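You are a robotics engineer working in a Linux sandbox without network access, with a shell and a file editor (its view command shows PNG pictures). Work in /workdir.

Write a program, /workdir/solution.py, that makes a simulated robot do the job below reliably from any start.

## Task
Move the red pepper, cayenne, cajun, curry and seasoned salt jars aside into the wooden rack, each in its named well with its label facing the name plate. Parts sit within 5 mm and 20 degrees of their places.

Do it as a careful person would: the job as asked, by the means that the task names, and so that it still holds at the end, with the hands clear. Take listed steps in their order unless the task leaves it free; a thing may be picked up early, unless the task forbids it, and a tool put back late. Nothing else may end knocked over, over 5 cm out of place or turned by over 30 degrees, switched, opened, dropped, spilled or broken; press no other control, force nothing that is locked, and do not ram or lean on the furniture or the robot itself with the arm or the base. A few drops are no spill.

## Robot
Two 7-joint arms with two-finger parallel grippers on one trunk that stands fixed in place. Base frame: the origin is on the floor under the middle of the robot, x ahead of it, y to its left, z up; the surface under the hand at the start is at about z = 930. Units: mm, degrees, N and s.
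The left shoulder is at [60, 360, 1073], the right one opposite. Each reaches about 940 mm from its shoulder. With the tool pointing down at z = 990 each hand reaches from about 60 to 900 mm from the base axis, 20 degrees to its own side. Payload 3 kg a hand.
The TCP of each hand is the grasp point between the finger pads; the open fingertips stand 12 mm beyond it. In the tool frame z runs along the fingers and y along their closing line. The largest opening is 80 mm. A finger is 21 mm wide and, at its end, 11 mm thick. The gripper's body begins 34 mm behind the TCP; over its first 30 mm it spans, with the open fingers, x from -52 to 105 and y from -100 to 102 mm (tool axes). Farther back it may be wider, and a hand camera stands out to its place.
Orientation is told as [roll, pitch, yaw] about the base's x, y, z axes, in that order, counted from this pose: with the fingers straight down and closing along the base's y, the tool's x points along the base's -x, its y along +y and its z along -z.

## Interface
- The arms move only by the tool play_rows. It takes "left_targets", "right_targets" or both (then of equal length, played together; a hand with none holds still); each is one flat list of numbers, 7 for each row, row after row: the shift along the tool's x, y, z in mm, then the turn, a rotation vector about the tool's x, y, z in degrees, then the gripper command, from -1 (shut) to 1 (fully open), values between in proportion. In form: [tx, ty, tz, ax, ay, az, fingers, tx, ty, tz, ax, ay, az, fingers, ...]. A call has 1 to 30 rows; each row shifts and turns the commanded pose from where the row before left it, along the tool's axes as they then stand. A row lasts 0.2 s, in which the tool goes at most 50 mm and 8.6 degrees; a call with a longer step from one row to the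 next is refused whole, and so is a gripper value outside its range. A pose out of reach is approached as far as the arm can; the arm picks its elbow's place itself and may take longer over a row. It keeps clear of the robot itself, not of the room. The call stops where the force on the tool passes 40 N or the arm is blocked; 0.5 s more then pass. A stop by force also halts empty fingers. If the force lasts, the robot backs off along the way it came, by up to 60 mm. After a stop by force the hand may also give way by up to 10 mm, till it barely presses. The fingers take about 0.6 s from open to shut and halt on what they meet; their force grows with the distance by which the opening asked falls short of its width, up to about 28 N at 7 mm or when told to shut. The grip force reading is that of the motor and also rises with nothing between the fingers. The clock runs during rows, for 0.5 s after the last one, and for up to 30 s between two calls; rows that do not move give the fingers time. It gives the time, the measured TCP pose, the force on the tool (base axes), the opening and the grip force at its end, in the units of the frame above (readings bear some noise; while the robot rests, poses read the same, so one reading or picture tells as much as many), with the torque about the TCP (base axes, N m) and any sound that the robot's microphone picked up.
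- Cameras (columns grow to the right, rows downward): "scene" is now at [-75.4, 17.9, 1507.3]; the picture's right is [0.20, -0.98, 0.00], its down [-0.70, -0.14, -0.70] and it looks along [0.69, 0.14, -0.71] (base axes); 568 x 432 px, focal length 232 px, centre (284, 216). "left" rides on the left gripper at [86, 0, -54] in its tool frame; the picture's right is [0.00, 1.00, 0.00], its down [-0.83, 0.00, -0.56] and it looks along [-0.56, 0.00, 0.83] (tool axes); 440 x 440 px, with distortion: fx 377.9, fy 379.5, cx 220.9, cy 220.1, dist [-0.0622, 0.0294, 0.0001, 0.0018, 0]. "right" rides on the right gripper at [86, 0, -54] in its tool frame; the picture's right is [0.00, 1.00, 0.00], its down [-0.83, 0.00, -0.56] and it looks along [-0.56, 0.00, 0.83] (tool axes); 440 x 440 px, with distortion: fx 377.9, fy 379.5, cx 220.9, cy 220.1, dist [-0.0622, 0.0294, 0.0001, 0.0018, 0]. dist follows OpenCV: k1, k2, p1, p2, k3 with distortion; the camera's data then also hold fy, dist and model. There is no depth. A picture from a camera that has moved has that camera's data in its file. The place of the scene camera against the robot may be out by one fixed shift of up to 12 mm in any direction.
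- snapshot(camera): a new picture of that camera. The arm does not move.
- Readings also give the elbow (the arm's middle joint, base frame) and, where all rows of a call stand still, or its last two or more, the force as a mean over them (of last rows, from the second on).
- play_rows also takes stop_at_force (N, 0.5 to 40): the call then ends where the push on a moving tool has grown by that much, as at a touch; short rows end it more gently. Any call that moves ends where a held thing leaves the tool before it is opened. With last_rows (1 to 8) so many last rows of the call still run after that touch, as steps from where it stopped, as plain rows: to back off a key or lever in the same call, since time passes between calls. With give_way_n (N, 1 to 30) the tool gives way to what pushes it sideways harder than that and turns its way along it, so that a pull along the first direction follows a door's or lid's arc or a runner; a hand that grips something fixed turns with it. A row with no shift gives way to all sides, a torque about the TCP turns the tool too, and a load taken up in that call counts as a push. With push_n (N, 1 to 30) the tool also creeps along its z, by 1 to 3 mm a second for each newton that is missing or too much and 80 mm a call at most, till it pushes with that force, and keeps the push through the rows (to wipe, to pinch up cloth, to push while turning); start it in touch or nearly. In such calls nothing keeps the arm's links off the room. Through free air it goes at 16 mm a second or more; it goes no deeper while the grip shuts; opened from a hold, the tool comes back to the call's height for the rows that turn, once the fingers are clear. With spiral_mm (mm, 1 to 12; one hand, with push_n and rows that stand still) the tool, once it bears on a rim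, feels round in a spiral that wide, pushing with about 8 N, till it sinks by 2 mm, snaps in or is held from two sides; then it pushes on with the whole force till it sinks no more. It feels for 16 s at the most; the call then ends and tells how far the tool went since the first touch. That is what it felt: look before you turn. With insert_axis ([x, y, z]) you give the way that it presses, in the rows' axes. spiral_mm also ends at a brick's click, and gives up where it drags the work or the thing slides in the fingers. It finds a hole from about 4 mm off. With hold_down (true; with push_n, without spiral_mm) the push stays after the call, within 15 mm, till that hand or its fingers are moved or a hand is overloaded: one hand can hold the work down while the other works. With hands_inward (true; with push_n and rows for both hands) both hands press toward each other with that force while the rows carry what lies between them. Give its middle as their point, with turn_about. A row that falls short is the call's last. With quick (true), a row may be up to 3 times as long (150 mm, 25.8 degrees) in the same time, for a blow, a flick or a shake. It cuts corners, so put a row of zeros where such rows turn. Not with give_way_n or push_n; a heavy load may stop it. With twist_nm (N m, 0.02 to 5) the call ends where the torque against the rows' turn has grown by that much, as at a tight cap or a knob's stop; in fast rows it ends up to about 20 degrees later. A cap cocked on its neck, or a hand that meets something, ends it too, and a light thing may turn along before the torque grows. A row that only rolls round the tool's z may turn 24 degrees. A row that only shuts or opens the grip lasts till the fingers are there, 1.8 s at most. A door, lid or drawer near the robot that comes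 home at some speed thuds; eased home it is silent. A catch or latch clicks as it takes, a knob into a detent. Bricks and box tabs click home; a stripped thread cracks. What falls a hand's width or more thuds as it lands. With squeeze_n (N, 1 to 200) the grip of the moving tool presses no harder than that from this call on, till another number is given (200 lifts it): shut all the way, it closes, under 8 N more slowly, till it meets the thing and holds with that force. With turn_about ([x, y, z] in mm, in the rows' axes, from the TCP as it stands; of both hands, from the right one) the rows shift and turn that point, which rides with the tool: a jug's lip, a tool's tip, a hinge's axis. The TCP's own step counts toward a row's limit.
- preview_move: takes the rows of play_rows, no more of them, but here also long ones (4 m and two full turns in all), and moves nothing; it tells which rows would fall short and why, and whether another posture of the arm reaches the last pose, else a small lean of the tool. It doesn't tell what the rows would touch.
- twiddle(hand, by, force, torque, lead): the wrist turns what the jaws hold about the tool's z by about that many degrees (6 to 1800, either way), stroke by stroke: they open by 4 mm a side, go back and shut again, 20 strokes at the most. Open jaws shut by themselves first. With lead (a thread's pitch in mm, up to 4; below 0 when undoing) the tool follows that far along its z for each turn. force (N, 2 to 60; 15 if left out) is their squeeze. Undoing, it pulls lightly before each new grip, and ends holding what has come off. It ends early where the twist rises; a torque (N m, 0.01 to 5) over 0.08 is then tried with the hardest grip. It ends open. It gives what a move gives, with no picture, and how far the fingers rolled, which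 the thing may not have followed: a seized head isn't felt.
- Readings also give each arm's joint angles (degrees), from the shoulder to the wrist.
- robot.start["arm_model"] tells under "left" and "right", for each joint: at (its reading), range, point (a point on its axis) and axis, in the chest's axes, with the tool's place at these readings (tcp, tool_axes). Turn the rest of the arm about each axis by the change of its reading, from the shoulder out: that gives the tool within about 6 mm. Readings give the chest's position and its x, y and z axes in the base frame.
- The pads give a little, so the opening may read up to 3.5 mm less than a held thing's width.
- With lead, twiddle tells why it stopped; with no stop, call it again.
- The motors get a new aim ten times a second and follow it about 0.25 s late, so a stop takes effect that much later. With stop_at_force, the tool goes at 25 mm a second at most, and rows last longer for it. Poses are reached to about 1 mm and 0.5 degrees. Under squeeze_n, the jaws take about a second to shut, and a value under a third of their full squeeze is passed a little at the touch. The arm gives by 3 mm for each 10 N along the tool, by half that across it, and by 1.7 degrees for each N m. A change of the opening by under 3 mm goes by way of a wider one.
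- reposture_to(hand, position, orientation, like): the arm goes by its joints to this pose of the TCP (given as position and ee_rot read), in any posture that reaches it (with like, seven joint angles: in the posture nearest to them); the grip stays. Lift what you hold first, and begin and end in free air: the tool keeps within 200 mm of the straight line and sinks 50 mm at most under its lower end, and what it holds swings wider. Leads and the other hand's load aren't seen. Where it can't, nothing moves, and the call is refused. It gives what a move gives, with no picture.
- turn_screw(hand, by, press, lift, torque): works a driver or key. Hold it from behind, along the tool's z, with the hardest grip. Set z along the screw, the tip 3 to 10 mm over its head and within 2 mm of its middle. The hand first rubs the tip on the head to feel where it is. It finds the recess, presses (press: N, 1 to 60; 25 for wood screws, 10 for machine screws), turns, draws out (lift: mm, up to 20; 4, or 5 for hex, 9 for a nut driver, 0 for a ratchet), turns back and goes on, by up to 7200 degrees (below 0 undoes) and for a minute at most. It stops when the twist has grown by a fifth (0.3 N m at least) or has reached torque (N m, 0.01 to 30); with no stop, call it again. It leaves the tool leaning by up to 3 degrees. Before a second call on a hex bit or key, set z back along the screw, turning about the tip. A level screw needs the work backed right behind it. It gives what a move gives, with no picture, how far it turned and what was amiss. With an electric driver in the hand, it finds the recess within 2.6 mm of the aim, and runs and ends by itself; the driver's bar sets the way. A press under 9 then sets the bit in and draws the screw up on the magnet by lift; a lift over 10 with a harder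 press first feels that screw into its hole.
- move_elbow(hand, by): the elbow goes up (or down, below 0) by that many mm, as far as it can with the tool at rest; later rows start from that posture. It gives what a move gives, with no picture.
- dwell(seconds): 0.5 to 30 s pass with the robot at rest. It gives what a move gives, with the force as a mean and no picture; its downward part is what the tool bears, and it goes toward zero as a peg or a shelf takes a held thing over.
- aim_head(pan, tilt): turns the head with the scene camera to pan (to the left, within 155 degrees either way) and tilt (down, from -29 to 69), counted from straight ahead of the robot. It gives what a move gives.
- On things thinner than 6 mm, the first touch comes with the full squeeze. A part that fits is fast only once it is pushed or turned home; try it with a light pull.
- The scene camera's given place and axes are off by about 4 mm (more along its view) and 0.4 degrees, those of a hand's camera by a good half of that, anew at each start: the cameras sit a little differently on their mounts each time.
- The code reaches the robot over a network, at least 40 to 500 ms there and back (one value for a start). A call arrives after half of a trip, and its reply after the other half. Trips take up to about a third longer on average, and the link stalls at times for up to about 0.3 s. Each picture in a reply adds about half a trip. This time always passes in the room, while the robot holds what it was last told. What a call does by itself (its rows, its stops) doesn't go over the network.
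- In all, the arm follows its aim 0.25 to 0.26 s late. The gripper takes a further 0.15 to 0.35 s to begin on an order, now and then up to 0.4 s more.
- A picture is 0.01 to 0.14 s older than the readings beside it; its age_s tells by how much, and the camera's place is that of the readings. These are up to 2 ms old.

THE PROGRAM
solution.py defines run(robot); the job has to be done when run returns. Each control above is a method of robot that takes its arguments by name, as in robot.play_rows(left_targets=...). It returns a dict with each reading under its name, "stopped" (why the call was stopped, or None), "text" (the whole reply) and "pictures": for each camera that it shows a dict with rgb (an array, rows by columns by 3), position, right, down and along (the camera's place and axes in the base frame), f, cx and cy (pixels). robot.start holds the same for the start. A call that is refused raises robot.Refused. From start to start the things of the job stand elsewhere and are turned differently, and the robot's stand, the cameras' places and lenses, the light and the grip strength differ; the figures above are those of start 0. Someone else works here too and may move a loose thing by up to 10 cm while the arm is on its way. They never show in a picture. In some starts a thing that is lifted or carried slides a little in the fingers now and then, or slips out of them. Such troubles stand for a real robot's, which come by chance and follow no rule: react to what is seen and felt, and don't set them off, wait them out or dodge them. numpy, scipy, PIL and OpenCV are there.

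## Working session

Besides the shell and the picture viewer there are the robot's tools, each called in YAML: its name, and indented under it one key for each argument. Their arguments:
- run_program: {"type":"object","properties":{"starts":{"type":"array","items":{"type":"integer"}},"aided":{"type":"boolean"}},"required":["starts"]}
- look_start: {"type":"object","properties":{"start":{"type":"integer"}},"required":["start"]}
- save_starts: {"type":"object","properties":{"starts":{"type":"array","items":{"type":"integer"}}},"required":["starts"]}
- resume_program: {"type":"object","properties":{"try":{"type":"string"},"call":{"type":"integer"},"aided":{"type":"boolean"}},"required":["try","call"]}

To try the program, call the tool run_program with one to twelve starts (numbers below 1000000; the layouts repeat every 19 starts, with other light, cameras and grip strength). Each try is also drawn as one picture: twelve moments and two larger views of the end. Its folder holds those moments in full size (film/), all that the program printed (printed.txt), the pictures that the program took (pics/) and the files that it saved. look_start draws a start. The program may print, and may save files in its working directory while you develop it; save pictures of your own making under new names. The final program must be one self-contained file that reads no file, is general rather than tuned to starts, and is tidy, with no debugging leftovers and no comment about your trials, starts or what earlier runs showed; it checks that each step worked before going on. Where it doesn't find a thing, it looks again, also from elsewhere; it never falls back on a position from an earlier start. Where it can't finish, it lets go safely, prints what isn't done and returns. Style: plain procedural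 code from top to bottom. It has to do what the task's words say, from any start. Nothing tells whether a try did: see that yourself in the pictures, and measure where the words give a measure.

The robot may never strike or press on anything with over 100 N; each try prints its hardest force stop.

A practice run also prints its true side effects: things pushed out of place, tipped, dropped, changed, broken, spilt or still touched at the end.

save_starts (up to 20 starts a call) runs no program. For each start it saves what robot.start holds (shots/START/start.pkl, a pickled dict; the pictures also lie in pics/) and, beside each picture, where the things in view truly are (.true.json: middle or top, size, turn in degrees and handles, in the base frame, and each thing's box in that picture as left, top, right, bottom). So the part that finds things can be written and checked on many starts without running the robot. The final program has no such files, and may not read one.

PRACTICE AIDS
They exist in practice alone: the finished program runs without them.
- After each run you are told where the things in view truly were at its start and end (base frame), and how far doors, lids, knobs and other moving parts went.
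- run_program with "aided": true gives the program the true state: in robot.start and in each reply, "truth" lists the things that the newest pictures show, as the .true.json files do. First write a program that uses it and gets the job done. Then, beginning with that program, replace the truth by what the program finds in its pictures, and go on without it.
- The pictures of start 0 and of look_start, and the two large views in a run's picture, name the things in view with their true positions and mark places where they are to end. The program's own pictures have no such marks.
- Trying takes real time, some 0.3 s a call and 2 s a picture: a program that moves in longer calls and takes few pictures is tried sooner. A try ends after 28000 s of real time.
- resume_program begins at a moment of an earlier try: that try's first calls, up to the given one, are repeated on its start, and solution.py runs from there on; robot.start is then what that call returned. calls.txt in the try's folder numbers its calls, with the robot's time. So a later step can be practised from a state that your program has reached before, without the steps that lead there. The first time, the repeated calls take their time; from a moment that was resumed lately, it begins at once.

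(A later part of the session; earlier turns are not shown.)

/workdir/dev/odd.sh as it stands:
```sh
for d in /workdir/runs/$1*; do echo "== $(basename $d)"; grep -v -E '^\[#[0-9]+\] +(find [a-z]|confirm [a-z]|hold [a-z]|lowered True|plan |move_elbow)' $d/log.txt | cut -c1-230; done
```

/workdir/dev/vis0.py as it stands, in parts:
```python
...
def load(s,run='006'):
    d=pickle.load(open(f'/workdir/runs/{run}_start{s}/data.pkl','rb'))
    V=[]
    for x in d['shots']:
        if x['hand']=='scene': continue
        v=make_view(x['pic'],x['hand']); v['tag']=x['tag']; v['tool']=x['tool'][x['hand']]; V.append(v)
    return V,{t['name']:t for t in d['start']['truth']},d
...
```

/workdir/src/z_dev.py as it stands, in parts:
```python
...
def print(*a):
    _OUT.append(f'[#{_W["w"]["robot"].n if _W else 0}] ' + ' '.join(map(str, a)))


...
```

run_program:
  starts: [65,66,67,68,69,70,71,72,73,74,75]
  aided: true

```text
start 65: the program ran to its end; ended at 461 s after 218 calls; force stops 0; side effects: none; picture: runs/014_start65/film.png
truly, at the start (base frame, mm): wooden spice rack middle [496.0, 5.0, 943.0], turned 66.0 degrees; red pepper jar middle [624.0, 273.0, 982.0], turned -177.0 degrees; cayenne pepper jar middle [745.0, 169.0, 982.0], turned 2.0 degrees; cajun seasoning jar middle [750.0, -209.0, 980.0], turned 3.0 degrees; curry powder jar middle [727.0, -287.0, 985.0], turned -130.0 degrees; seasoned salt jar middle [776.0, -19.0, 965.0], turned -138.0 degrees; red pepper jar lid middle [624.0, 273.0, 1029.0], turned -177.0 degrees; cayenne pepper jar lid middle [745.0, 169.0, 1029.0], turned 2.0 degrees; curry powder jar lid middle [727.0, -287.0, 1036.0], turned -130.0 degrees; cajun seasoning jar lid middle [750.0, -209.0,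 1027.0], turned 3.0 degrees; butter block middle [851.0, 209.0, 986.0], turned -91.0 degrees; stone ground mustard bottle cap middle [826.0, -240.0, 1086.0], turned -92.0 degrees; butter block middle [849.0, 208.0, 949.0], turned -89.0 degrees; tallow jar lid middle [897.0, 136.0, 1045.0], turned -77.0 degrees; white wine vinegar bottle cap middle [891.0, 59.0, 1188.0], turned -85.0 degrees; dijon mustard bottle cap middle [828.0, -166.0, 1045.0], turned -89.0 degrees
truly, at the end (base frame, mm): wooden spice rack middle [496.0, 5.0, 943.0], turned 66.0 degrees; red pepper jar middle [423.0, -133.0, 990.0], turned 67.0 degrees; cayenne pepper jar middle [452.0, -68.0, 990.0], turned 65.0 degrees; cajun seasoning jar middle [483.0, -1.0, 988.0], turned 66.0 degrees; curry powder jar middle [511.0, 62.0, 993.0], turned 68.0 degrees; seasoned salt jar middle [546.0, 140.0, 973.0], turned 65.0 degrees
truly, parts that move: grinder head turns from 0 (shut) to 360 (open) degrees: -0 at the start, -0 to -0 on the way, -0 at the end
[#218] calls 218 pictures 84 sim 460.9 cpu 104

start 66: the program ran to its end; ended at 484 s after 216 calls; force stops 0; side effects: none; picture: runs/014_start66/film.png
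truly, at the start (base frame, mm): wooden spice rack middle [444.0, 388.0, 943.0], turned 86.0 degrees; red pepper jar middle [658.0, 175.0, 982.0], turned -83.0 degrees; cayenne pepper jar middle [805.0, 165.0, 982.0], turned -16.0 degrees; cajun seasoning jar middle [629.0, -42.0, 980.0], turned 79.0 degrees; curry powder jar middle [659.0, -208.0, 985.0], turned 7.0 degrees; seasoned salt jar middle [537.0, 127.0, 965.0], turned -136.0 degrees; cajun seasoning jar lid middle [629.0, -42.0, 1027.0], turned 79.0 degrees; seasoned salt jar cap middle [537.0, 127.0, 998.0], turned -136.0 degrees; red pepper jar lid middle [658.0, 175.0, 1029.0], turned -83.0 degrees; curry powder jar lid middle [659.0, -208.0, 1036.0], turned 7.0 degrees; dijon mustard bottle cap middle [828.0, -115.0, 1045.0], turned -89.0 degrees; stone ground mustard bottle cap middle [827.0, -190.0, 1086.0], turned -92.0 degrees; cayenne pepper jar lid middle [805.0, 165.0, 1029.0], turned -16.0 degrees
truly, at the end (base frame, mm): wooden spice rack middle [444.0, 388.0, 943.0], turned 86.0 degrees; red pepper jar middle [424.0, 234.0, 990.0], turned 86.0 degrees; cayenne pepper jar middle [430.0, 305.0, 990.0], turned 86.0 degrees; cajun seasoning jar middle [433.0, 376.0, 988.0], turned 86.0 degrees; curry powder jar middle [439.0, 448.0, 993.0], turned 86.0 degrees; seasoned salt jar middle [444.0, 533.0, 973.0], turned 86.0 degrees; curry powder jar lid middle [439.0, 448.0, 1044.0], turned 86.0 degrees; seasoned salt jar cap middle [444.0, 533.0, 1006.0], turned 86.0 degrees; cajun seasoning jar lid middle [433.0, 376.0, 1035.0], turned 86.0 degrees; cayenne pepper jar lid middle [430.0, 305.0, 1037.0], turned 86.0 degrees; red pepper jar lid middle [424.0, 234.0, 1037.0], turned 86.0 degrees
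[#216] calls 216 pictures 82 sim 483.6 cpu 100

start 67: the program ran to its end; ended at 442 s after 225 calls; force stops 0; side effects: none; picture: runs/014_start67/film.png
truly, at the start (base frame, mm): wooden spice rack middle [448.0, 356.0, 943.0], turned 98.0 degrees; red pepper jar middle [552.0, 62.0, 982.0], turned -151.0 degrees; cayenne pepper jar middle [690.0, 245.0, 982.0], turned 161.0 degrees; cajun seasoning jar middle [715.0, 80.0, 980.0], turned -112.0 degrees; curry powder jar middle [673.0, -306.0, 985.0], turned 133.0 degrees; seasoned salt jar middle [562.0, -103.0, 965.0], turned 126.0 degrees; seasoned salt jar cap middle [562.0, -103.0, 998.0], turned 126.0 degrees; red pepper jar lid middle [552.0, 62.0, 1029.0], turned -151.0 degrees; dijon mustard bottle cap middle [778.0, -165.0, 1045.0], turned -89.0 degrees; cajun seasoning jar lid middle [715.0, 80.0, 1027.0], turned -112.0 degrees; stone ground mustard bottle cap middle [777.0, -240.0, 1086.0], turned -92.0 degrees; curry powder jar lid middle [673.0, -306.0, 1036.0], turned 133.0 degrees; cayenne pepper jar lid middle [690.0, 245.0, 1029.0], turned 161.0 degrees; white wine vinegar bottle cap middle [841.0, 59.0, 1188.0], turned -85.0 degrees; dijon mustard bottle middle [778.0, -165.0, 991.0], turned -89.0 degrees; stone ground mustard bottle middle [777.0, -240.0, 1011.0], turned -92.0 degrees
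truly, at the end (base frame, mm): wooden spice rack middle [448.0, 356.0, 943.0], turned 98.0 degrees; red pepper jar middle [457.0, 200.0, 990.0], turned 98.0 degrees; cayenne pepper jar middle [447.0, 271.0, 990.0], turned 97.0 degrees; cajun seasoning jar middle [440.0, 343.0, 988.0], turned 97.0 degrees; curry powder jar middle [429.0, 415.0, 993.0], turned 97.0 degrees; seasoned salt jar middle [420.0, 497.0, 973.0], turned 98.0 degrees; curry powder jar lid middle [429.0, 415.0, 1044.0], turned 97.0 degrees; seasoned salt jar cap middle [420.0, 497.0, 1006.0], turned 98.0 degrees; cajun seasoning jar lid middle [440.0, 343.0, 1035.0], turned 97.0 degrees; cayenne pepper jar lid middle [447.0, 271.0, 1037.0], turned 97.0 degrees
truly, parts that move: grinder head turns from 0 (shut) to 360 (open) degrees: -0 at the start, -0 to -0 on the way, -0 at the end
[#225] calls 225 pictures 90 sim 442.0 cpu 116

start 68: the program ran to its end; ended at 901 s after 338 calls; force stops 0; side effects: none; picture: runs/014_start68/film.png
truly, at the start (base frame, mm): wooden spice rack middle [359.0, 196.0, 943.0], turned -103.0 degrees; red pepper jar middle [643.0, 265.0, 982.0], turned -70.0 degrees; cayenne pepper jar middle [544.0, -86.0, 982.0], turned -49.0 degrees; cajun seasoning jar middle [649.0, -257.0, 980.0], turned 24.0 degrees; curry powder jar middle [672.0, -355.0, 985.0], turned 120.0 degrees; seasoned salt jar middle [599.0, 121.0, 965.0], turned 80.0 degrees; stone ground mustard bottle cap middle [726.0, -240.0, 1086.0], turned -92.0 degrees; curry powder jar lid middle [672.0, -355.0, 1036.0], turned 120.0 degrees; red pepper jar lid middle [643.0, 265.0, 1029.0], turned -70.0 degrees; cajun seasoning jar lid middle [649.0, -257.0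, 1027.0], turned 24.0 degrees; seasoned salt jar cap middle [599.0, 121.0, 998.0], turned 80.0 degrees; dijon mustard bottle cap middle [728.0, -166.0, 1045.0], turned -89.0 degrees; stone ground mustard bottle middle [726.0, -240.0, 1011.0], turned -92.0 degrees; turmeric jar lid middle [838.0, -271.0, 1042.0], turned -122.0 degrees; cayenne pepper jar lid middle [544.0, -86.0, 1029.0], turned -49.0 degrees; dijon mustard bottle middle [728.0, -166.0, 991.0], turned -89.0 degrees
truly, at the end (base frame, mm): wooden spice rack middle [359.0, 196.0, 943.0], turned -103.0 degrees; red pepper jar middle [404.0, 346.0, 990.0], turned -103.0 degrees; cayenne pepper jar middle [388.0, 275.0, 990.0], turned -104.0 degrees; cajun seasoning jar middle [372.0, 205.0, 988.0], turned -103.0 degrees; curry powder jar middle [354.0, 135.0, 993.0], turned -105.0 degrees; seasoned salt jar middle [336.0, 53.0, 973.0], turned -103.0 degrees; red pepper jar lid middle [404.0, 346.0, 1037.0], turned -103.0 degrees; cayenne pepper jar lid middle [388.0, 275.0, 1037.0], turned -104.0 degrees; cajun seasoning jar lid middle [372.0, 205.0, 1035.0], turned -103.0 degrees
truly, parts that move: grinder head turns from 0 (shut) to 360 (open) degrees: -0 at the start, -0 to -0 on the way, -0 at the end
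[#338] calls 338 pictures 124 sim 901.4 cpu 286

start 69: the program ran to its end; ended at 735 s after 547 calls; force stops 0; side effects: none; picture: runs/014_start69/film.png
truly, at the start (base frame, mm): wooden spice rack middle [429.0, 283.0, 943.0], turned -101.0 degrees; red pepper jar middle [589.0, 287.0, 982.0], turned -35.0 degrees; cayenne pepper jar middle [625.0, 81.0, 982.0], turned 116.0 degrees; cajun seasoning jar middle [529.0, -108.0, 980.0], turned -154.0 degrees; curry powder jar middle [694.0, -374.0, 985.0], turned 61.0 degrees; seasoned salt jar middle [634.0, -266.0, 965.0], turned 2.0 degrees; cajun seasoning jar lid middle [529.0, -108.0, 1027.0], turned -154.0 degrees; red pepper jar lid middle [589.0, 287.0, 1029.0], turned -35.0 degrees; stone ground mustard bottle cap middle [727.0, -190.0, 1086.0], turned -92.0 degrees; dijon mustard bottle cap middle [728.0, -115.0, 1045.0], turned -89.0 degrees; cayenne pepper jar lid middle [625.0, 81.0, 1029.0], turned 116.0 degrees; seasoned salt jar cap middle [634.0, -266.0, 998.0], turned 2.0 degrees; white wine vinegar bottle cap middle [791.0, 109.0, 1188.0], turned -85.0 degrees; balsamic vinegar bottle cap middle [786.0, 46.0, 1187.0], turned -93.0 degrees; butter block middle [751.0, 259.0, 986.0], turned -91.0 degrees; avocado oil bottle cap middle [878.0, 244.0, 1196.0], turned -93.0 degrees
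truly, at the end (base frame, mm): wooden spice rack middle [429.0, 283.0, 943.0], turned -101.0 degrees; red pepper jar middle [468.0, 435.0, 990.0], turned -101.0 degrees; cayenne pepper jar middle [456.0, 363.0, 990.0], turned -101.0 degrees; cajun seasoning jar middle [440.0, 292.0, 988.0], turned -101.0 degrees; curry powder jar middle [694.0, -374.0, 985.0], turned 61.0 degrees; seasoned salt jar middle [634.0, -266.0, 965.0], turned 2.0 degrees; red pepper jar lid middle [468.0, 435.0, 1037.0], turned -101.0 degrees; cayenne pepper jar lid middle [456.0, 363.0, 1037.0], turned -101.0 degrees; cajun seasoning jar lid middle [440.0, 292.0, 1035.0], turned -101.0 degrees
[#547] calls 547 pictures 60 sim 735.3 cpu 132

start 70: the program ran to its end; ended at 560 s after 268 calls; force stops 0; side effects: none; picture: runs/014_start70/film.png
truly, at the start (base frame, mm): wooden spice rack middle [576.0, 320.0, 943.0], turned 82.0 degrees; red pepper jar middle [765.0, 191.0, 982.0], turned -72.0 degrees; cayenne pepper jar middle [732.0, 39.0, 982.0], turned 176.0 degrees; cajun seasoning jar middle [632.0, 59.0, 980.0], turned 85.0 degrees; curry powder jar middle [760.0, -321.0, 985.0], turned 104.0 degrees; seasoned salt jar middle [681.0, -69.0, 965.0], turned -70.0 degrees; stone ground mustard bottle cap middle [826.0, -140.0, 1086.0], turned -92.0 degrees; curry powder jar lid middle [760.0, -321.0, 1036.0], turned 104.0 degrees; seasoned salt jar cap middle [681.0, -69.0, 998.0], turned -70.0 degrees; dijon mustard bottle cap middle [828.0, -66.0, 1045.0], turned -89.0 degrees; stone ground mustard bottle middle [826.0, -140.0, 1011.0], turned -92.0 degrees; cajun seasoning jar lid middle [632.0, 59.0, 1027.0], turned 85.0 degrees; cayenne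 pepper jar lid middle [732.0, 39.0, 1029.0], turned 176.0 degrees; dijon mustard bottle middle [828.0, -66.0, 991.0], turned -89.0 degrees; turmeric jar lid middle [938.0, -171.0, 1042.0], turned -122.0 degrees; red pepper jar lid middle [765.0, 191.0, 1029.0], turned -72.0 degrees
truly, at the end (base frame, mm): wooden spice rack middle [576.0, 320.0, 943.0], turned 82.0 degrees; red pepper jar middle [545.0, 166.0, 990.0], turned 83.0 degrees; cayenne pepper jar middle [555.0, 237.0, 990.0], turned 82.0 degrees; cajun seasoning jar middle [565.0, 309.0, 988.0], turned 82.0 degrees; curry powder jar middle [576.0, 382.0, 993.0], turned 85.0 degrees; seasoned salt jar middle [585.0, 463.0, 973.0], turned 82.0 degrees; curry powder jar lid middle [576.0, 382.0, 1044.0], turned 85.0 degrees; seasoned salt jar cap middle [585.0, 463.0, 1006.0], turned 82.0 degrees; cajun seasoning jar lid middle [565.0, 309.0, 1035.0], turned 82.0 degrees
truly, parts that move: grinder head turns from 0 (shut) to 360 (open) degrees: -0 at the start, -0 to -0 on the way, -0 at the end
[#268] calls 268 pictures 105 sim 559.7 cpu 136

start 71: the program ran to its end; ended at 452 s after 209 calls; force stops 0; side effects: none; picture: runs/014_start71/film.png
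truly, at the start (base frame, mm): wooden spice rack middle [500.0, 249.0, 943.0], turned -105.0 degrees; red pepper jar middle [789.0, 35.0, 982.0], turned 152.0 degrees; cayenne pepper jar middle [787.0, 265.0, 982.0], turned -162.0 degrees; cajun seasoning jar middle [781.0, -352.0, 980.0], turned 169.0 degrees; curry powder jar middle [661.0, -5.0, 985.0], turned -23.0 degrees; seasoned salt jar middle [677.0, 153.0, 965.0], turned -63.0 degrees; curry powder jar lid middle [661.0, -5.0, 1036.0], turned -23.0 degrees; red pepper jar lid middle [789.0, 35.0, 1029.0], turned 152.0 degrees; seasoned salt jar cap middle [677.0, 153.0, 998.0], turned -63.0 degrees; cayenne pepper jar lid middle [787.0, 265.0, 1029.0], turned -162.0 degrees; dijon mustard bottle cap middle [878.0, -165.0, 1045.0], turned -89.0 degrees; stone ground mustard bottle cap middle [877.0, -240.0, 1086.0], turned -92.0 degrees; cajun seasoning jar lid middle [781.0, -352.0, 1027.0], turned 169.0 degrees; dijon mustard bottle middle [878.0, -165.0, 991.0], turned -89.0 degrees; white wine vinegar bottle cap middle [941.0, 59.0, 1188.0], turned -85.0 degrees; stone ground mustard bottle middle [877.0, -240.0, 1011.0], turned -92.0 degrees
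truly, at the end (base frame, mm): wooden spice rack middle [500.0, 249.0, 943.0], turned -105.0 degrees; red pepper jar middle [552.0, 397.0, 990.0], turned -106.0 degrees; cayenne pepper jar middle [532.0, 328.0, 990.0], turned -105.0 degrees; cajun seasoning jar middle [513.0, 257.0, 988.0], turned -105.0 degrees; curry powder jar middle [493.0, 189.0, 993.0], turned -105.0 degrees; seasoned salt jar middle [471.0, 107.0, 973.0], turned -105.0 degrees; red pepper jar lid middle [552.0, 397.0, 1037.0], turned -106.0 degrees; cayenne pepper jar lid middle [532.0, 328.0, 1037.0], turned -105.0 degrees; cajun seasoning jar lid middle [513.0, 257.0, 1035.0], turned -105.0 degrees
[#209] calls 209 pictures 82 sim 451.6 cpu 119

start 72: the program ran to its end; ended at 444 s after 208 calls; force stops 0; side effects: none; picture: runs/014_start72/film.png
truly, at the start (base frame, mm): wooden spice rack middle [455.0, 279.0, 943.0], turned -113.0 degrees; red pepper jar middle [543.0, -41.0, 982.0], turned 101.0 degrees; cayenne pepper jar middle [540.0, 37.0, 982.0], turned 12.0 degrees; cajun seasoning jar middle [790.0, -373.0, 980.0], turned -152.0 degrees; curry powder jar middle [702.0, -357.0, 985.0], turned 79.0 degrees; seasoned salt jar middle [725.0, -10.0, 965.0], turned -86.0 degrees; stone ground mustard bottle cap middle [776.0, -240.0, 1086.0], turned -92.0 degrees; dijon mustard bottle cap middle [778.0, -166.0, 1045.0], turned -89.0 degrees; red pepper jar lid middle [543.0, -41.0, 1029.0], turned 101.0 degrees; balsamic vinegar bottle cap middle [836.0, -5.0, 1187.0], turned -93.0 degrees; stone ground mustard bottle middle [776.0, -240.0, 1011.0], turned -92.0 degrees; dijon mustard bottle middle [778.0, -166.0, 991.0], turned -89.0 degrees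; seasoned salt jar cap middle [725.0, -10.0, 998.0], turned -86.0 degrees; curry powder jar lid middle [702.0, -357.0, 1036.0], turned 79.0 degrees; oregano jar lid middle [872.0, -118.0, 1027.0], turned -76.0 degrees; balsamic vinegar bottle middle [836.0, -5.0, 1062.0], turned -93.0 degrees
truly, at the end (base frame, mm): wooden spice rack middle [455.0, 279.0, 943.0], turned -113.0 degrees; red pepper jar middle [525.0, 419.0, 990.0], turned -113.0 degrees; cayenne pepper jar middle [496.0, 351.0, 990.0], turned -113.0 degrees; cajun seasoning jar middle [471.0, 285.0, 988.0], turned -113.0 degrees; curry powder jar middle [440.0, 219.0, 993.0], turned -115.0 degrees; seasoned salt jar middle [409.0, 141.0, 973.0], turned -113.0 degrees; red pepper jar lid middle [525.0, 419.0, 1037.0], turned -113.0 degrees; cayenne pepper jar lid middle [496.0, 351.0, 1037.0], turned -113.0 degrees; cajun seasoning jar lid middle [471.0, 285.0, 1035.0], turned -113.0 degrees; curry powder jar lid middle [440.0, 219.0, 1044.0], turned -115.0 degrees
truly, parts that move: grinder head turns from 0 (shut) to 360 (open) degrees: -0 at the start, -0 to -0 on the way, -0 at the end
[#208] calls 208 pictures 82 sim 443.8 cpu 110

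start 73: the program ran to its end; ended at 571 s after 241 calls; force stops 0; side effects: none; picture: runs/014_start73/film.png
truly, at the start (base frame, mm): wooden spice rack middle [525.0, 197.0, 943.0], turned -73.0 degrees; red pepper jar middle [834.0, 133.0, 982.0], turned -93.0 degrees; cayenne pepper jar middle [740.0, 202.0, 982.0], turned -57.0 degrees; cajun seasoning jar middle [783.0, -156.0, 980.0], turned -42.0 degrees; curry powder jar middle [754.0, -252.0, 985.0], turned -154.0 degrees; seasoned salt jar middle [711.0, -46.0, 965.0], turned -165.0 degrees; cayenne pepper jar lid middle [740.0, 202.0, 1029.0], turned -57.0 degrees; red pepper jar lid middle [834.0, 133.0, 1029.0], turned -93.0 degrees; butter block middle [901.0, 209.0, 986.0], turned -91.0 degrees; butter block middle [899.0, 208.0, 949.0], turned -89.0 degrees; seasoned salt jar cap middle [711.0, -46.0, 998.0], turned -165.0 degrees; tallow jar lid middle [947.0, 136.0, 1045.0], turned -77.0 degrees; white wine vinegar bottle cap middle [941.0, 59.0, 1188.0], turned -85.0 degrees; avocado oil bottle cap middle [1028.0, 194.0, 1196.0], turned -93.0 degrees; tallow jar middle [947.0, 136.0, 989.0], turned -77.0 degrees; balsamic vinegar bottle cap middle [936.0, -4.0, 1187.0], turned -93.0 degrees
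truly, at the end (base frame, mm): wooden spice rack middle [525.0, 197.0, 943.0], turned -73.0 degrees; red pepper jar middle [488.0, 351.0, 990.0], turned -72.0 degrees; cayenne pepper jar middle [511.0, 279.0, 990.0], turned -73.0 degrees; cajun seasoning jar middle [532.0, 212.0, 988.0], turned -73.0 degrees; curry powder jar middle [555.0, 141.0, 993.0], turned -76.0 degrees; seasoned salt jar middle [578.0, 62.0, 973.0], turned -72.0 degrees; red pepper jar lid middle [488.0, 351.0, 1037.0], turned -72.0 degrees; cayenne pepper jar lid middle [511.0, 279.0, 1037.0], turned -73.0 degrees
[#241] calls 241 pictures 90 sim 571.2 cpu 122

start 74: the program ran to its end; ended at 603 s after 244 calls; force stops 0; side effects: none; picture: runs/014_start74/film.png
truly, at the start (base frame, mm): wooden spice rack middle [522.0, 369.0, 943.0], turned 79.0 degrees; red pepper jar middle [555.0, 12.0, 982.0], turned 49.0 degrees; cayenne pepper jar middle [681.0, -75.0, 982.0], turned 107.0 degrees; cajun seasoning jar middle [539.0, 99.0, 980.0], turned -145.0 degrees; curry powder jar middle [760.0, -57.0, 985.0], turned -150.0 degrees; seasoned salt jar middle [653.0, -209.0, 965.0], turned -45.0 degrees; red pepper jar lid middle [555.0, 12.0, 1029.0], turned 49.0 degrees; cajun seasoning jar lid middle [539.0, 99.0, 1027.0], turned -145.0 degrees; cayenne pepper jar lid middle [681.0, -75.0, 1029.0], turned 107.0 degrees; seasoned salt jar cap middle [653.0, -209.0, 998.0], turned -45.0 degrees; curry powder jar lid middle [760.0, -57.0, 1036.0], turned -150.0 degrees; white wine vinegar bottle cap middle [841.0, 59.0, 1188.0], turned -85.0 degrees; dijon mustard bottle cap middle [778.0, -165.0, 1045.0], turned -89.0 degrees; stone ground mustard bottle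 cap middle [777.0, -240.0, 1086.0], turned -92.0 degrees; balsamic vinegar bottle middle [836.0, -4.0, 1062.0], turned -93.0 degrees; dijon mustard bottle middle [778.0, -165.0, 991.0], turned -89.0 degrees
truly, at the end (base frame, mm): wooden spice rack middle [522.0, 369.0, 943.0], turned 79.0 degrees; red pepper jar middle [483.0, 218.0, 990.0], turned 80.0 degrees; cayenne pepper jar middle [495.0, 288.0, 990.0], turned 80.0 degrees; cajun seasoning jar middle [509.0, 358.0, 988.0], turned 79.0 degrees; curry powder jar middle [522.0, 429.0, 993.0], turned 79.0 degrees; seasoned salt jar middle [539.0, 512.0, 973.0], turned 80.0 degrees; curry powder jar lid middle [522.0, 429.0, 1044.0], turned 79.0 degrees; seasoned salt jar cap middle [539.0, 512.0, 1006.0], turned 80.0 degrees; cajun seasoning jar lid middle [509.0, 358.0, 1035.0], turned 79.0 degrees; cayenne pepper jar lid middle [495.0, 288.0, 1037.0], turned 80.0 degrees
truly, parts that move: grinder head turns from 0 (shut) to 360 (open) degrees: -0 at the start, -0 to -0 on the way, -0 at the end
[#244] calls 244 pictures 92 sim 602.7 cpu 138

start 75: the program ran to its end; ended at 526 s after 232 calls; force stops 0; side effects: none; picture: runs/014_start75/film.png
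truly, at the start (base frame, mm): wooden spice rack middle [445.0, 359.0, 943.0], turned -81.0 degrees; red pepper jar middle [651.0, -105.0, 982.0], turned 56.0 degrees; cayenne pepper jar middle [576.0, 242.0, 982.0], turned -173.0 degrees; cajun seasoning jar middle [518.0, -103.0, 980.0], turned 60.0 degrees; curry powder jar middle [746.0, -365.0, 985.0], turned 70.0 degrees; seasoned salt jar middle [535.0, -210.0, 965.0], turned 169.0 degrees; cajun seasoning jar lid middle [518.0, -103.0, 1027.0], turned 60.0 degrees; red pepper jar lid middle [651.0, -105.0, 1029.0], turned 56.0 degrees; seasoned salt jar cap middle [535.0, -210.0, 998.0], turned 169.0 degrees; stone ground mustard bottle cap middle [726.0, -240.0, 1086.0], turned -92.0 degrees; cayenne pepper jar lid middle [576.0, 242.0, 1029.0], turned -173.0 degrees; dijon mustard bottle cap middle [728.0, -166.0, 1045.0], turned -89.0 degrees; balsamic vinegar bottle cap middle [786.0, -5.0, 1187.0], turned -93.0 degrees; white wine vinegar bottle cap middle [791.0, 59.0, 1188.0], turned -85.0 degrees; dijon mustard bottle middle [728.0, -166.0, 991.0], turned -89.0 degrees; stone ground mustard bottle middle [726.0, -240.0, 1011.0], turned -92.0 degrees
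truly, at the end (base frame, mm): wooden spice rack middle [445.0, 359.0, 943.0], turned -81.0 degrees; red pepper jar middle [430.0, 514.0, 990.0], turned -82.0 degrees; cayenne pepper jar middle [442.0, 444.0, 990.0], turned -81.0 degrees; cajun seasoning jar middle [451.0, 371.0, 988.0], turned -82.0 degrees; curry powder jar middle [463.0, 301.0, 993.0], turned -82.0 degrees; seasoned salt jar middle [477.0, 218.0, 973.0], turned -82.0 degrees; red pepper jar lid middle [430.0, 514.0, 1037.0], turned -82.0 degrees; cayenne pepper jar lid middle [442.0, 444.0, 1037.0], turned -81.0 degrees; cajun seasoning jar lid middle [451.0, 371.0, 1035.0], turned -82.0 degrees; curry powder jar lid middle [463.0, 301.0, 1044.0], turned -82.0 degrees
truly, parts that move: grinder head turns from 0 (shut) to 360 (open) degrees: -0 at the start, -0 to -0 on the way, -0 at the end
[#232] calls 232 pictures 90 sim 525.6 cpu 123
```

```bash
cd /workdir && bash dev/odd.sh 014_start68; bash dev/odd.sh 014_start69 | head -60; echo ...; tail -20 runs/014_start69/log.txt | cut -c1-250; for s in 65 66 67 70 71 72 73 74 75; do bash dev/odd.sh 014_start$s | grep -v -E 'END|calls|All five'; done
```

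```text
== 014_start68
[#161] confirm ODD curry True 0.85 [-0.5 -1.6  0.   0.   0.   1.6]
[#219] find ODD curry 1 0.95 lead 0.31 [ 542.6  -58.8   -8.    -0.    -0.  -127.3] 3s [896.6  76.2 930. ]
[#221] find ODD curry 2 0.85 lead 0.21 [ 538.1 -208.2   -8.     0.     0.    55.1] 3s [892.1 -73.2 930. ]
[#224] find ODD curry 2 0.85 lead 0.25 [ 538.4 -208.2   -8.     0.     0.    55.6] 5s [892.4 -73.2 930. ]
[#234] find ODD curry 1 1.06 lead 0.22 [ 326.3 -328.1   34.8   89.1  -79.3  132.4] 6s [ 680.3 -193.1  972.8]
[#238] find ODD curry 2 0.85 lead 0.30 [ 367.2 -303.6    3.2   -0.9   76.2 -152.6] 1s [ 721.2 -168.6  941.2]
[#241] find ODD curry 2 0.94 lead 0.31 [ 405.5 -488.8   19.3  -40.2  113.7 -114.7] 14s [ 759.5 -353.8  957.3]
[#246] find ODD curry 2 1.08 lead 0.15 [ 384.5 -328.5   -8.    -0.    -0.  -162.2] 4s [ 738.5 -193.5  930. ]
[#252] find ODD curry 2 0.86 lead 0.13 [ 540.9 -379.4   31.4  -65.7 -121.3 -114.6] 10s [ 894.9 -244.4  969.4]
[#254] find ODD curry 2 0.87 lead 0.38 [ 360.5 -268.5    6.    -1.4   87.6 -142.1] 13s [ 714.5 -133.5  944. ]
[#256] curry: the curry is not to be found
[#312] find ODD curry 2 1.15 lead 0.45 [-0.4 -2.4  0.   0.   0.   5.2] 1s [353.6 132.6 938. ]
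[#334] find ODD curry 1 0.80 lead 0.11 [ 0.4 -0.5  0.   0.   0.  -0.4] 1s [354.4 134.5 938. ]
[#338] All five jars are in their wells.
[#338] END [-0.7 -0.1  0.   0. ] [-0.8  0.7  0.   1. ] [-1.   0.6  0.   0. ] [0.8 0.4 0.  2. ] [-0.1  0.6  0.   0. ]
[#338] calls 338 pictures 124 sim 901.4 cpu 286
== 014_start69
[#143] confirm ODD cajun True 0.89 [ 1.1  0.3  0.  -0.   0.  -0.3]
[#146]    play_rows  head pan, tilt: [6.1, 42.8] []
[#147]    play_rows  head pan, tilt: [6.1, 42.8] []
[#148]    play_rows  head pan, tilt: [6.1, 42.8] []
[#149]    play_rows  head pan, tilt: [6.1, 42.8] []
[#149] curry: the right hand fell short
[#150]    play_rows  head pan, tilt: [6.1, 42.8] []
[#151]    play_rows  head pan, tilt: [6.1, 42.8] []
[#152]    play_rows  head pan, tilt: [6.1, 42.8] []
[#153]    play_rows  head pan, tilt: [6.1, 42.8] []
[#153] curry: the right hand fell short
[#154]    play_rows  head pan, tilt: [6.1, 42.8] []
[#155]    play_rows  head pan, tilt: [6.1, 42.8] []
[#156]    play_rows  head pan, tilt: [6.1, 42.8] []
[#157]    play_rows  head pan, tilt: [6.1, 42.8] []
[#157] curry: the right hand fell short
[#158]    play_rows  head pan, tilt: [6.1, 42.8] []
[#159]    play_rows  head pan, tilt: [6.1, 42.8] []
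[#160]    play_rows  head pan, tilt: [6.1, 42.8] []
[#161]    play_rows  head pan, tilt: [6.1, 42.8] []
[#161] curry: the right hand fell short
[#162]    play_rows  head pan, tilt: [6.1, 42.8] []
[#163]    play_rows  head pan, tilt: [6.1, 42.8] []
[#164]    play_rows  head pan, tilt: [6.1, 42.8] []
[#165]    play_rows  head pan, tilt: [6.1, 42.8] []
[#165] curry: the right hand fell short
[#166]    play_rows  head pan, tilt: [6.1, 42.8] []
[#167]    play_rows  head pan, tilt: [6.1, 42.8] []
[#168]    play_rows  head pan, tilt: [6.1, 42.8] []
[#169]    play_rows  head pan, tilt: [6.1, 42.8] []
[#169] curry: the right hand fell short
[#170]    play_rows  head pan, tilt: [6.1, 42.8] []
[#171]    play_rows  head pan, tilt: [6.1, 42.8] []
[#172]    play_rows  head pan, tilt: [6.1, 42.8] []
[#173]    play_rows  head pan, tilt: [6.1, 42.8] []
[#173] seasoned salt: the right hand fell short
[#174]    play_rows  head pan, tilt: [6.1, 42.8] []
[#175]    play_rows  head pan, tilt: [6.1, 42.8] []
[#176]    play_rows  head pan, tilt: [6.1, 42.8] []
[#177]    play_rows  head pan, tilt: [6.1, 42.8] []
[#177] seasoned salt: the right hand fell short
[#178]    play_rows  head pan, tilt: [6.1, 42.8] []
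[#179]    play_rows  head pan, tilt: [6.1, 42.8] []
[#180]    play_rows  head pan, tilt: [6.1, 42.8] []
[#181]    play_rows  head pan, tilt: [6.1, 42.8] []
[#181] seasoned salt: the right hand fell short
[#182]    play_rows  head pan, tilt: [6.1, 42.8] []
[#183]    play_rows  head pan, tilt: [6.1, 42.8] []
[#184]    play_rows  head pan, tilt: [6.1, 42.8] []
[#185]    play_rows  head pan, tilt: [6.1, 42.8] []
[#185] seasoned salt: the right hand fell short
[#186]    play_rows  head pan, tilt: [6.1, 42.8] []
[#187]    play_rows  head pan, tilt: [6.1, 42.8] []
[#188]    play_rows  head pan, tilt: [6.1, 42.8] []
[#189]    play_rows  head pan, tilt: [6.1, 42.8] []
[#189] seasoned salt: the right hand fell short
[#190]    play_rows  head pan, tilt: [6.1, 42.8] []
[#191]    play_rows  head pan, tilt: [6.1, 42.8] []
[#192]    play_rows  head pan, tilt: [6.1, 42.8] []
...
[#533] plan seasoned salt 1.4 right [ 633.4 -265.5 1001.   172.5    0. ] [412.  139.4 938. ]
[#534]    play_rows  head pan, tilt: [6.1, 42.8] []
[#535]    play_rows  head pan, tilt: [6.1, 42.8] []
[#536]    play_rows  head pan, tilt: [6.1, 42.8] []
[#537]    play_rows  head pan, tilt: [6.1, 42.8] []
[#537] seasoned salt: the right hand fell short
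[#537] plan seasoned salt 1.4 right [ 633.4 -265.5 1001.   172.5    0. ] [412.  139.4 938. ]
[#538]    play_rows  head pan, tilt: [6.1, 42.8] []
[#539]    play_rows  head pan, tilt: [6.1, 42.8] []
[#540]    play_rows  head pan, tilt: [6.1, 42.8] []
[#541]    play_rows  head pan, tilt: [6.1, 42.8] []
[#541] seasoned salt: the right hand fell short
[#542]    play_rows  head pan, tilt: [6.1, 42.8] []
[#543]    play_rows  head pan, tilt: [6.1, 42.8] []
[#544]    play_rows  head pan, tilt: [6.1, 42.8] []
[#545]    play_rows  head pan, tilt: [6.1, 42.8] []
[#545] the right hand fell short
[#547] Not known to be in place: red pepper, cayenne, cajun, curry, seasoned salt
[#547] END [ 0.1 -0.7  0.   0. ] [-1.6  0.6  0.   0. ] [0.6 1.  0.  0. ] [-267.1  596.3    8.  -162. ] [-223.2  405.8    8.  -103. ]
[#547] calls 547 pictures 60 sim 735.3 cpu 132
== 014_start65
== 014_start66
[#79] find ODD cayenne 18 1.40 lead 0.09 [ 0.6 -0.3  0.   0.   0.  -0.8] 10s [805.6 164.7 930. ]
== 014_start67
[#78] find ODD curry 18 1.16 lead 0.35 [ 0.7 -0.8  0.   0.   0.  -4.1] 15s [ 673.7 -306.8  930. ]
== 014_start70
[#115]    play_rows  stopped in row 12 (left hand): the held thing left the tool; the commanded pose is now the measured one []
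[#115] cayenne: the cayenne jar is no longer in the fingers
[#168] find ODD curry 1 0.94 lead 0.55 [-0.4 -0.4  0.   0.   0.   1.3] 1s [ 759.6 -321.4  930. ]
[#173] confirm ODD curry True 0.93 [-0.4  0.2  0.   0.   0.   1.3]
[#175] confirm ODD curry True 0.92 [-0.4  0.   0.   0.   0.   1.3]
[#185] confirm ODD curry True 0.88 [ 0.3 -0.7  0.   0.  -0.   1.1]
[#193] confirm ODD curry True 0.94 [-0.  -1.2  0.   0.  -0.  -2.9]
== 014_start71
[#155] confirm ODD curry True 0.94 [0.3 1.6 0.  0.  0.  0.3]
== 014_start72
[#170] confirm ODD curry True 0.89 [-0.9 -0.9  0.  -0.  -0.   1.7]
== 014_start73
[#127] confirm ODD cayenne True 0.95 [-0.4  0.4  0.  -0.   0.   0.3]
[#182] confirm ODD curry True 0.73 [0.5 1.  0.  0.  0.  3.1]
[#186] confirm ODD curry True 1.04 [1.3 2.4 0.  0.  0.  3.1]
[#191] hold ODD curry [-1.8  2.4  0.1  0.1 -0.1  3.1]
[#199] confirm ODD curry True 0.91 [-1.8  0.5  0.  -0.  -0.   3.1]
[#237] find ODD curry 1 0.83 lead 0.13 [ 0.2  0.6  0.  -0.  -0.  -0.4] 1s [555.2 141.6 938. ]
== 014_start74
[#82] find ODD red pepper 1 1.35 lead 0.06 [  0.4   0.7   0.    0.    0.  -17.8] 1s [555.4  12.7 930. ]
== 014_start75
[#150] find ODD curry 1 1.28 lead 0.12 [-0.6  0.5  0.   0.   0.   4.1] 1s [ 745.4 -364.5  930. ]
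[#153] confirm ODD curry True 0.94 [0.3 0.6 0.  0.  0.  4.1]
[#155] confirm ODD curry True 0.92 [0.5 1.5 0.  0.  0.  4.1]
[#157] confirm ODD curry True 0.93 [0.5 2.1 0.  0.  0.  4.1]
[#159] hold ODD curry [-0.1  1.9 -0.2  0.  -0.   4.1]
[#162] hold ODD curry [ 0.1  2.5  0.1 -0.  -0.1  3.9]
[#168] confirm ODD curry True 0.86 [-0.7  1.3  0.   0.   0.   3.9]
```

View /workdir/runs/014_start69/film.png

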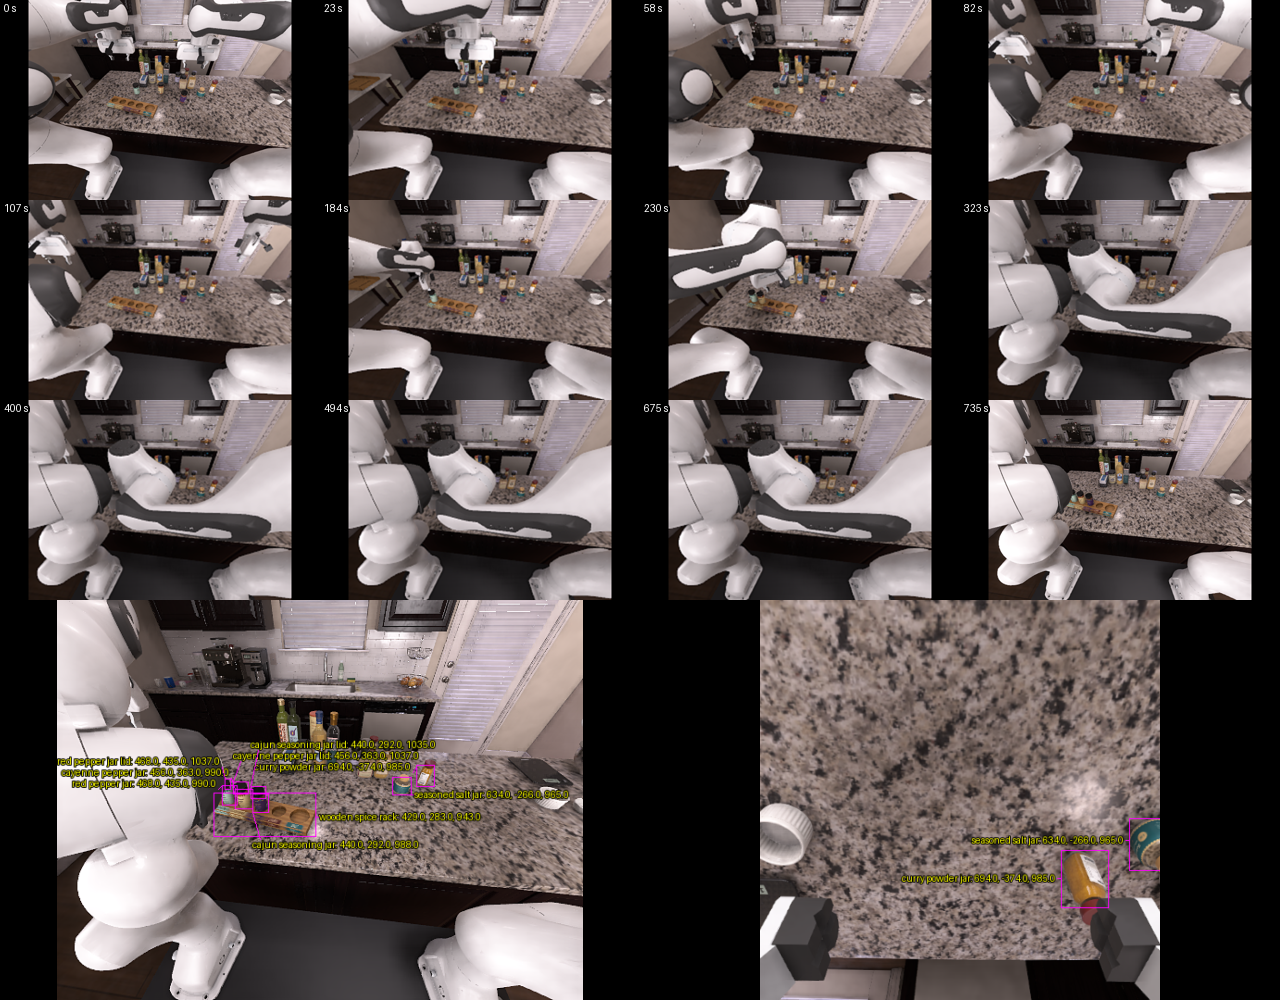

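```bash
cd /workdir && cat dev/e4.py; python3 - <<'E'
import pickle
L=pickle.load(open('runs/014_start69/log.pkl','rb'))
for n,k,kw,r in L['calls']:
    if 138<=n<=147:
        print(n,k,kw,r['left_position'],r['left_ee_rot'],r['left_elbow'],r['left_joint angles'],'|',r['right_position'],r['right_ee_rot'],r['right_elbow'])
    if n in(146,): print(r['text'], r['stopped'])
E
```

```text
from d6 import *
L=pickle.load(open(f'/workdir/runs/{sys.argv[1]}/log.pkl','rb'))
w=dict(shoulder={k:np.array([60,360*v,1073.]) for k,v in SIDE.items()},arms={k:dict(jar=None) for k in SIDE},cameras=L['cameras'])
np.set_printoptions(precision=1)
for n,key,kw,r in L['calls']:
    note(w,r)
    if not int(sys.argv[2])<=n<=int(sys.argv[3]): continue
    for h in SIDE:
        if h+'_position' in r and (kw.get('hand',h)==h) and (key!='play_rows' or not kw or w['arms'][h]['pose'][2]<1280):
            a=w['arms'][h]; W,E,sl=posture(w,h,a['pose'])
            print(n,key[:5],h[0],r['time'],a['pose'],'op',a['opening'],'F',r[h+'_wrist_force'],'q',np.round(r[h+'_joint angles']).astype(int),'dE',(a['elbow']-E).round().astype(int),int(sl),kw)
if len(sys.argv)>4: print([r['text'] for n,k,kw,r in L['calls'] if n==int(sys.argv[4])][0])
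138 play_rows {'stop_at_force': 5} [441.3, 292.7, 1054.6] [0.1, 0.3, -104.2] [-22.5, 241.8, 1367.0] [-32.8, -35.7, 40.0, 147.8, 24.6, 63.1, -114.3] | [369.8, -571.1, 1299.8] [0.2, -0.4, 0.1] [-27.4, -324.9, 1387.9]
139 play_rows {'stop_at_force': 5} [440.1, 291.0, 1030.3] [0.1, 0.3, -104.2] [-16.4, 248.2, 1369.2] [-32.3, -33.7, 41.3, 150.1, 25.0, 58.9, -113.8] | [369.8, -571.0, 1299.8] [0.2, -0.4, 0.1] [-27.4, -324.9, 1387.9]
140 play_rows {} [440.1, 291.4, 1030.3] [0.1, 0.3, -104.2] [-16.4, 248.2, 1369.2] [-32.3, -33.7, 41.3, 150.1, 25.0, 58.9, -113.8] | [369.7, -571.1, 1299.8] [0.2, -0.4, 0.1] [-27.4, -324.9, 1387.9]
141 play_rows {} [439.9, 290.9, 1089.1] [0.1, 0.3, -104.2] [-34.5, 242.0, 1362.8] [-31.9, -37.5, 37.2, 144.3, 23.1, 68.7, -113.7] | [369.7, -571.1, 1299.8] [0.2, -0.4, 0.1] [-27.4, -324.9, 1387.9]
142 play_rows {} [440.0, 290.9, 1089.1] [0.1, 0.3, -104.2] [-34.5, 242.0, 1362.8] [-31.9, -37.5, 37.2, 144.3, 23.1, 68.7, -113.7] | [369.7, -571.1, 1299.8] [0.2, -0.4, 0.1] [-27.4, -324.9, 1387.9]
144 play_rows {} [368.0, 570.9, 1300.5] [0.0, 0.0, 0.0] [57.0, 237.8, 1378.5] [-71.5, -34.7, 24.3, 114.1, 13.7, 97.9, -49.3] | [369.8, -571.0, 1299.8] [0.2, -0.4, 0.1] [-27.4, -324.9, 1387.9]
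145 play_rows {} [368.0, 570.9, 1300.5] [0.0, 0.0, 0.0] [57.0, 237.8, 1378.5] [-71.5, -34.7, 24.3, 114.1, 13.7, 97.9, -49.3] | [348.7, -350.0, 1299.8] [0.2, -0.4, 0.1] [-94.3, -286.6, 1351.2]
146 play_rows {} [368.0, 570.8, 1300.5] [0.0, 0.0, 0.0] [57.0, 237.8, 1378.5] [-71.4, -34.7, 24.2, 114.1, 13.6, 97.9, -49.2] | [239.5, 161.4, 1171.5] [0.1, -19.7, 29.2] [3.4, -312.3, 1391.1]
time: 283.2
left_position: [368.0, 570.8, 1300.5]
left_ee_rot: [0.0, 0.0, 0.0]
left_wrist_force: [0.2, -1.4, -1.1]
left_moment: [0.0, -0.03, 0.01]
left_opening: 79.8
left_grip_force: 0.0
left_joint angles: [-71.4, -34.7, 24.2, 114.1, 13.6, 97.9, -49.2]
left_elbow: [57.0, 237.8, 1378.5]
right_position: [239.5, 161.4, 1171.5]
right_ee_rot: [0.1, -19.7, 29.2]
right_wrist_force: [0.0, -0.3, 0.2]
right_moment: [-0.02, -0.01, -0.03]
right_opening: 80.0
right_grip_force: 0.1
right_joint angles: [19.0, -16.7, 50.8, 119.8, 0.2, 55.8, 41.1]
right_elbow: [3.4, -312.3, 1391.1]
right hand out of reach, approached as far as the arm can: row 16 (row 16: the arm would meet the other arm; short by 10.0 mm and 1.0 degrees)
right joints allow a turn about the tool's z of: [0.0, 0.0]
chest position: [-0.1, 0.1, 1072.8]
chest axes: [[1.0, 0.0001, 0.0], [-0.0001, 1.0, 0.0], [0.0, 0.0, 1.0]]
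head pan, tilt: [6.1, 42.8] None
147 play_rows {} [368.0, 570.9, 1300.5] [0.0, 0.0, 0.0] [57.0, 237.8, 1378.5] [-71.4, -34.7, 24.2, 114.1, 13.6, 97.9, -49.2] | [239.5, 161.4, 1171.5] [0.1, -19.7, 29.2] [-1.9, -314.8, 1391.6]
```

```bash
cd /workdir && sed -n '/#20[0-9]\]/,$p' runs/014_start68/log.txt | cut -c1-200 | head -60; cat dev/mont.py
```

```text
[#202] confirm seasoned salt True 1.56 [-0.  -0.1  0.  -0.   0.  -0.8]
[#206] find rack 1 1.66 lead 1.00 [ 0.6  0.1  0.   0.   0.  -0.4] 0s 
[#210] find red pepper 1 1.47 lead 0.32 [ 0.8 -0.2  0.   0.  -0.  -0.3] 1s 
[#213] find cayenne 1 1.50 lead 0.32 [-0.3  0.4  0.  -0.  -0.   0.9] 1s 
[#217] find cajun 1 1.24 lead 0.12 [ 0.4 -0.   0.  -0.   0.  -0.2] 1s 
[#219] find ODD curry 1 0.95 lead 0.31 [ 542.6  -58.8   -8.    -0.    -0.  -127.3] 3s [896.6  76.2 930. ]
[#221] find ODD curry 2 0.85 lead 0.21 [ 538.1 -208.2   -8.     0.     0.    55.1] 3s [892.1 -73.2 930. ]
[#224] find ODD curry 2 0.85 lead 0.25 [ 538.4 -208.2   -8.     0.     0.    55.6] 5s [892.4 -73.2 930. ]
[#229]    move_elbow 96.3837289429946 head pan, tilt: [3.9, 45.9] []
[#230] find seasoned salt 1 1.46 lead 0.15 [ 0.   0.6  0.  -0.   0.  -0.8] 1s 
[#230] plan curry inf None None None
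[#232] find rack 1 1.39 lead 1.00 [ 0.9  0.4  0.   0.   0.  -0.5] 0s 
[#234] find ODD curry 1 1.06 lead 0.22 [ 326.3 -328.1   34.8   89.1  -79.3  132.4] 6s [ 680.3 -193.1  972.8]
[#238] find ODD curry 2 0.85 lead 0.30 [ 367.2 -303.6    3.2   -0.9   76.2 -152.6] 1s [ 721.2 -168.6  941.2]
[#241] find ODD curry 2 0.94 lead 0.31 [ 405.5 -488.8   19.3  -40.2  113.7 -114.7] 14s [ 759.5 -353.8  957.3]
[#244] find curry 2 NONE 11s
[#246] find ODD curry 2 1.08 lead 0.15 [ 384.5 -328.5   -8.    -0.    -0.  -162.2] 4s [ 738.5 -193.5  930. ]
[#249] find curry 2 NONE 9s
[#252] find ODD curry 2 0.86 lead 0.13 [ 540.9 -379.4   31.4  -65.7 -121.3 -114.6] 10s [ 894.9 -244.4  969.4]
[#254] find ODD curry 2 0.87 lead 0.38 [ 360.5 -268.5    6.    -1.4   87.6 -142.1] 13s [ 714.5 -133.5  944. ]
[#256] find curry 2 NONE 6s
[#256] curry: the curry is not to be found
[#256] plan curry inf None None None
[#260]    move_elbow 68.87254049911485 head pan, tilt: [3.9, 45.9] []
[#261] find rack 1 1.39 lead 1.00 [ 0.8  0.5  0.   0.   0.  -0.4] 0s 
[#264]    move_elbow 80.15043178383644 head pan, tilt: [3.9, 45.9] []
[#266] find curry 1 NONE 7s
[#268] find curry 2 NONE 8s
[#271] find curry 2 NONE 7s
[#310] find curry 18 1.08 lead 0.27 [-1.7  1.   0.   0.   0.   3. ] 19s 
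[#312] find ODD curry 2 1.15 lead 0.45 [-0.4 -2.4  0.   0.   0.   5.2] 1s [353.6 132.6 938. ]
[#314] find curry 2 1.12 lead 0.52 [-0.3 -0.8  0.   0.   0.   1.5] 3s 
[#319] find rack 1 1.66 lead 1.00 [ 0.9  0.1  0.   0.   0.  -0.4] 0s 
[#323] find red pepper 1 1.46 lead 0.32 [ 0.5  0.2  0.   0.  -0.  -0.4] 1s 
[#327] find cayenne 1 1.50 lead 0.31 [ 0.2  0.3  0.  -0.  -0.   1. ] 1s 
[#331]    move_elbow 125.3703961862002 head pan, tilt: [3.9, 45.9] []
[#332] find cajun 1 1.25 lead 0.12 [-0.1  0.2  0.  -0.  -0.  -0. ] 1s 
[#334] find ODD curry 1 0.80 lead 0.11 [ 0.4 -0.5  0.   0.   0.  -0.4] 1s [354.4 134.5 938. ]
[#336] find seasoned salt 1 1.50 lead 0.21 [ 0.1  0.7  0.  -0.   0.  -0.2] 1s 
[#338] All five jars are in their wells.
[#338] END [-0.7 -0.1  0.   0. ] [-0.8  0.7  0.   1. ] [-1.   0.6  0.   0. ] [0.8 0.4 0.  2. ] [-0.1  0.6  0.   0. ]
[#338] calls 338 pictures 124 sim 901.4 cpu 286
from d6 import *
ims=[]
for a in sys.argv[1:]:
    if 'start' in a: run=a; V,L=loadlog(run); continue
    v=min(V,key=lambda v:abs(v['n']-int(a)))
    im=v['rgb'][:,:,::-1].copy(); cv2.putText(im,f"{run[-2:]} #{v['n']} {v['why'][-1]}",(4,16),0,.55,(0,255,255),1); ims.append(im)
c=min(4,len(ims))
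while len(ims)%c: ims.append(ims[0]*0)
cv2.imwrite('/workdir/dev/t.png',np.vstack([np.hstack(ims[k:k+c]) for k in range(0,len(ims),c)]))
```

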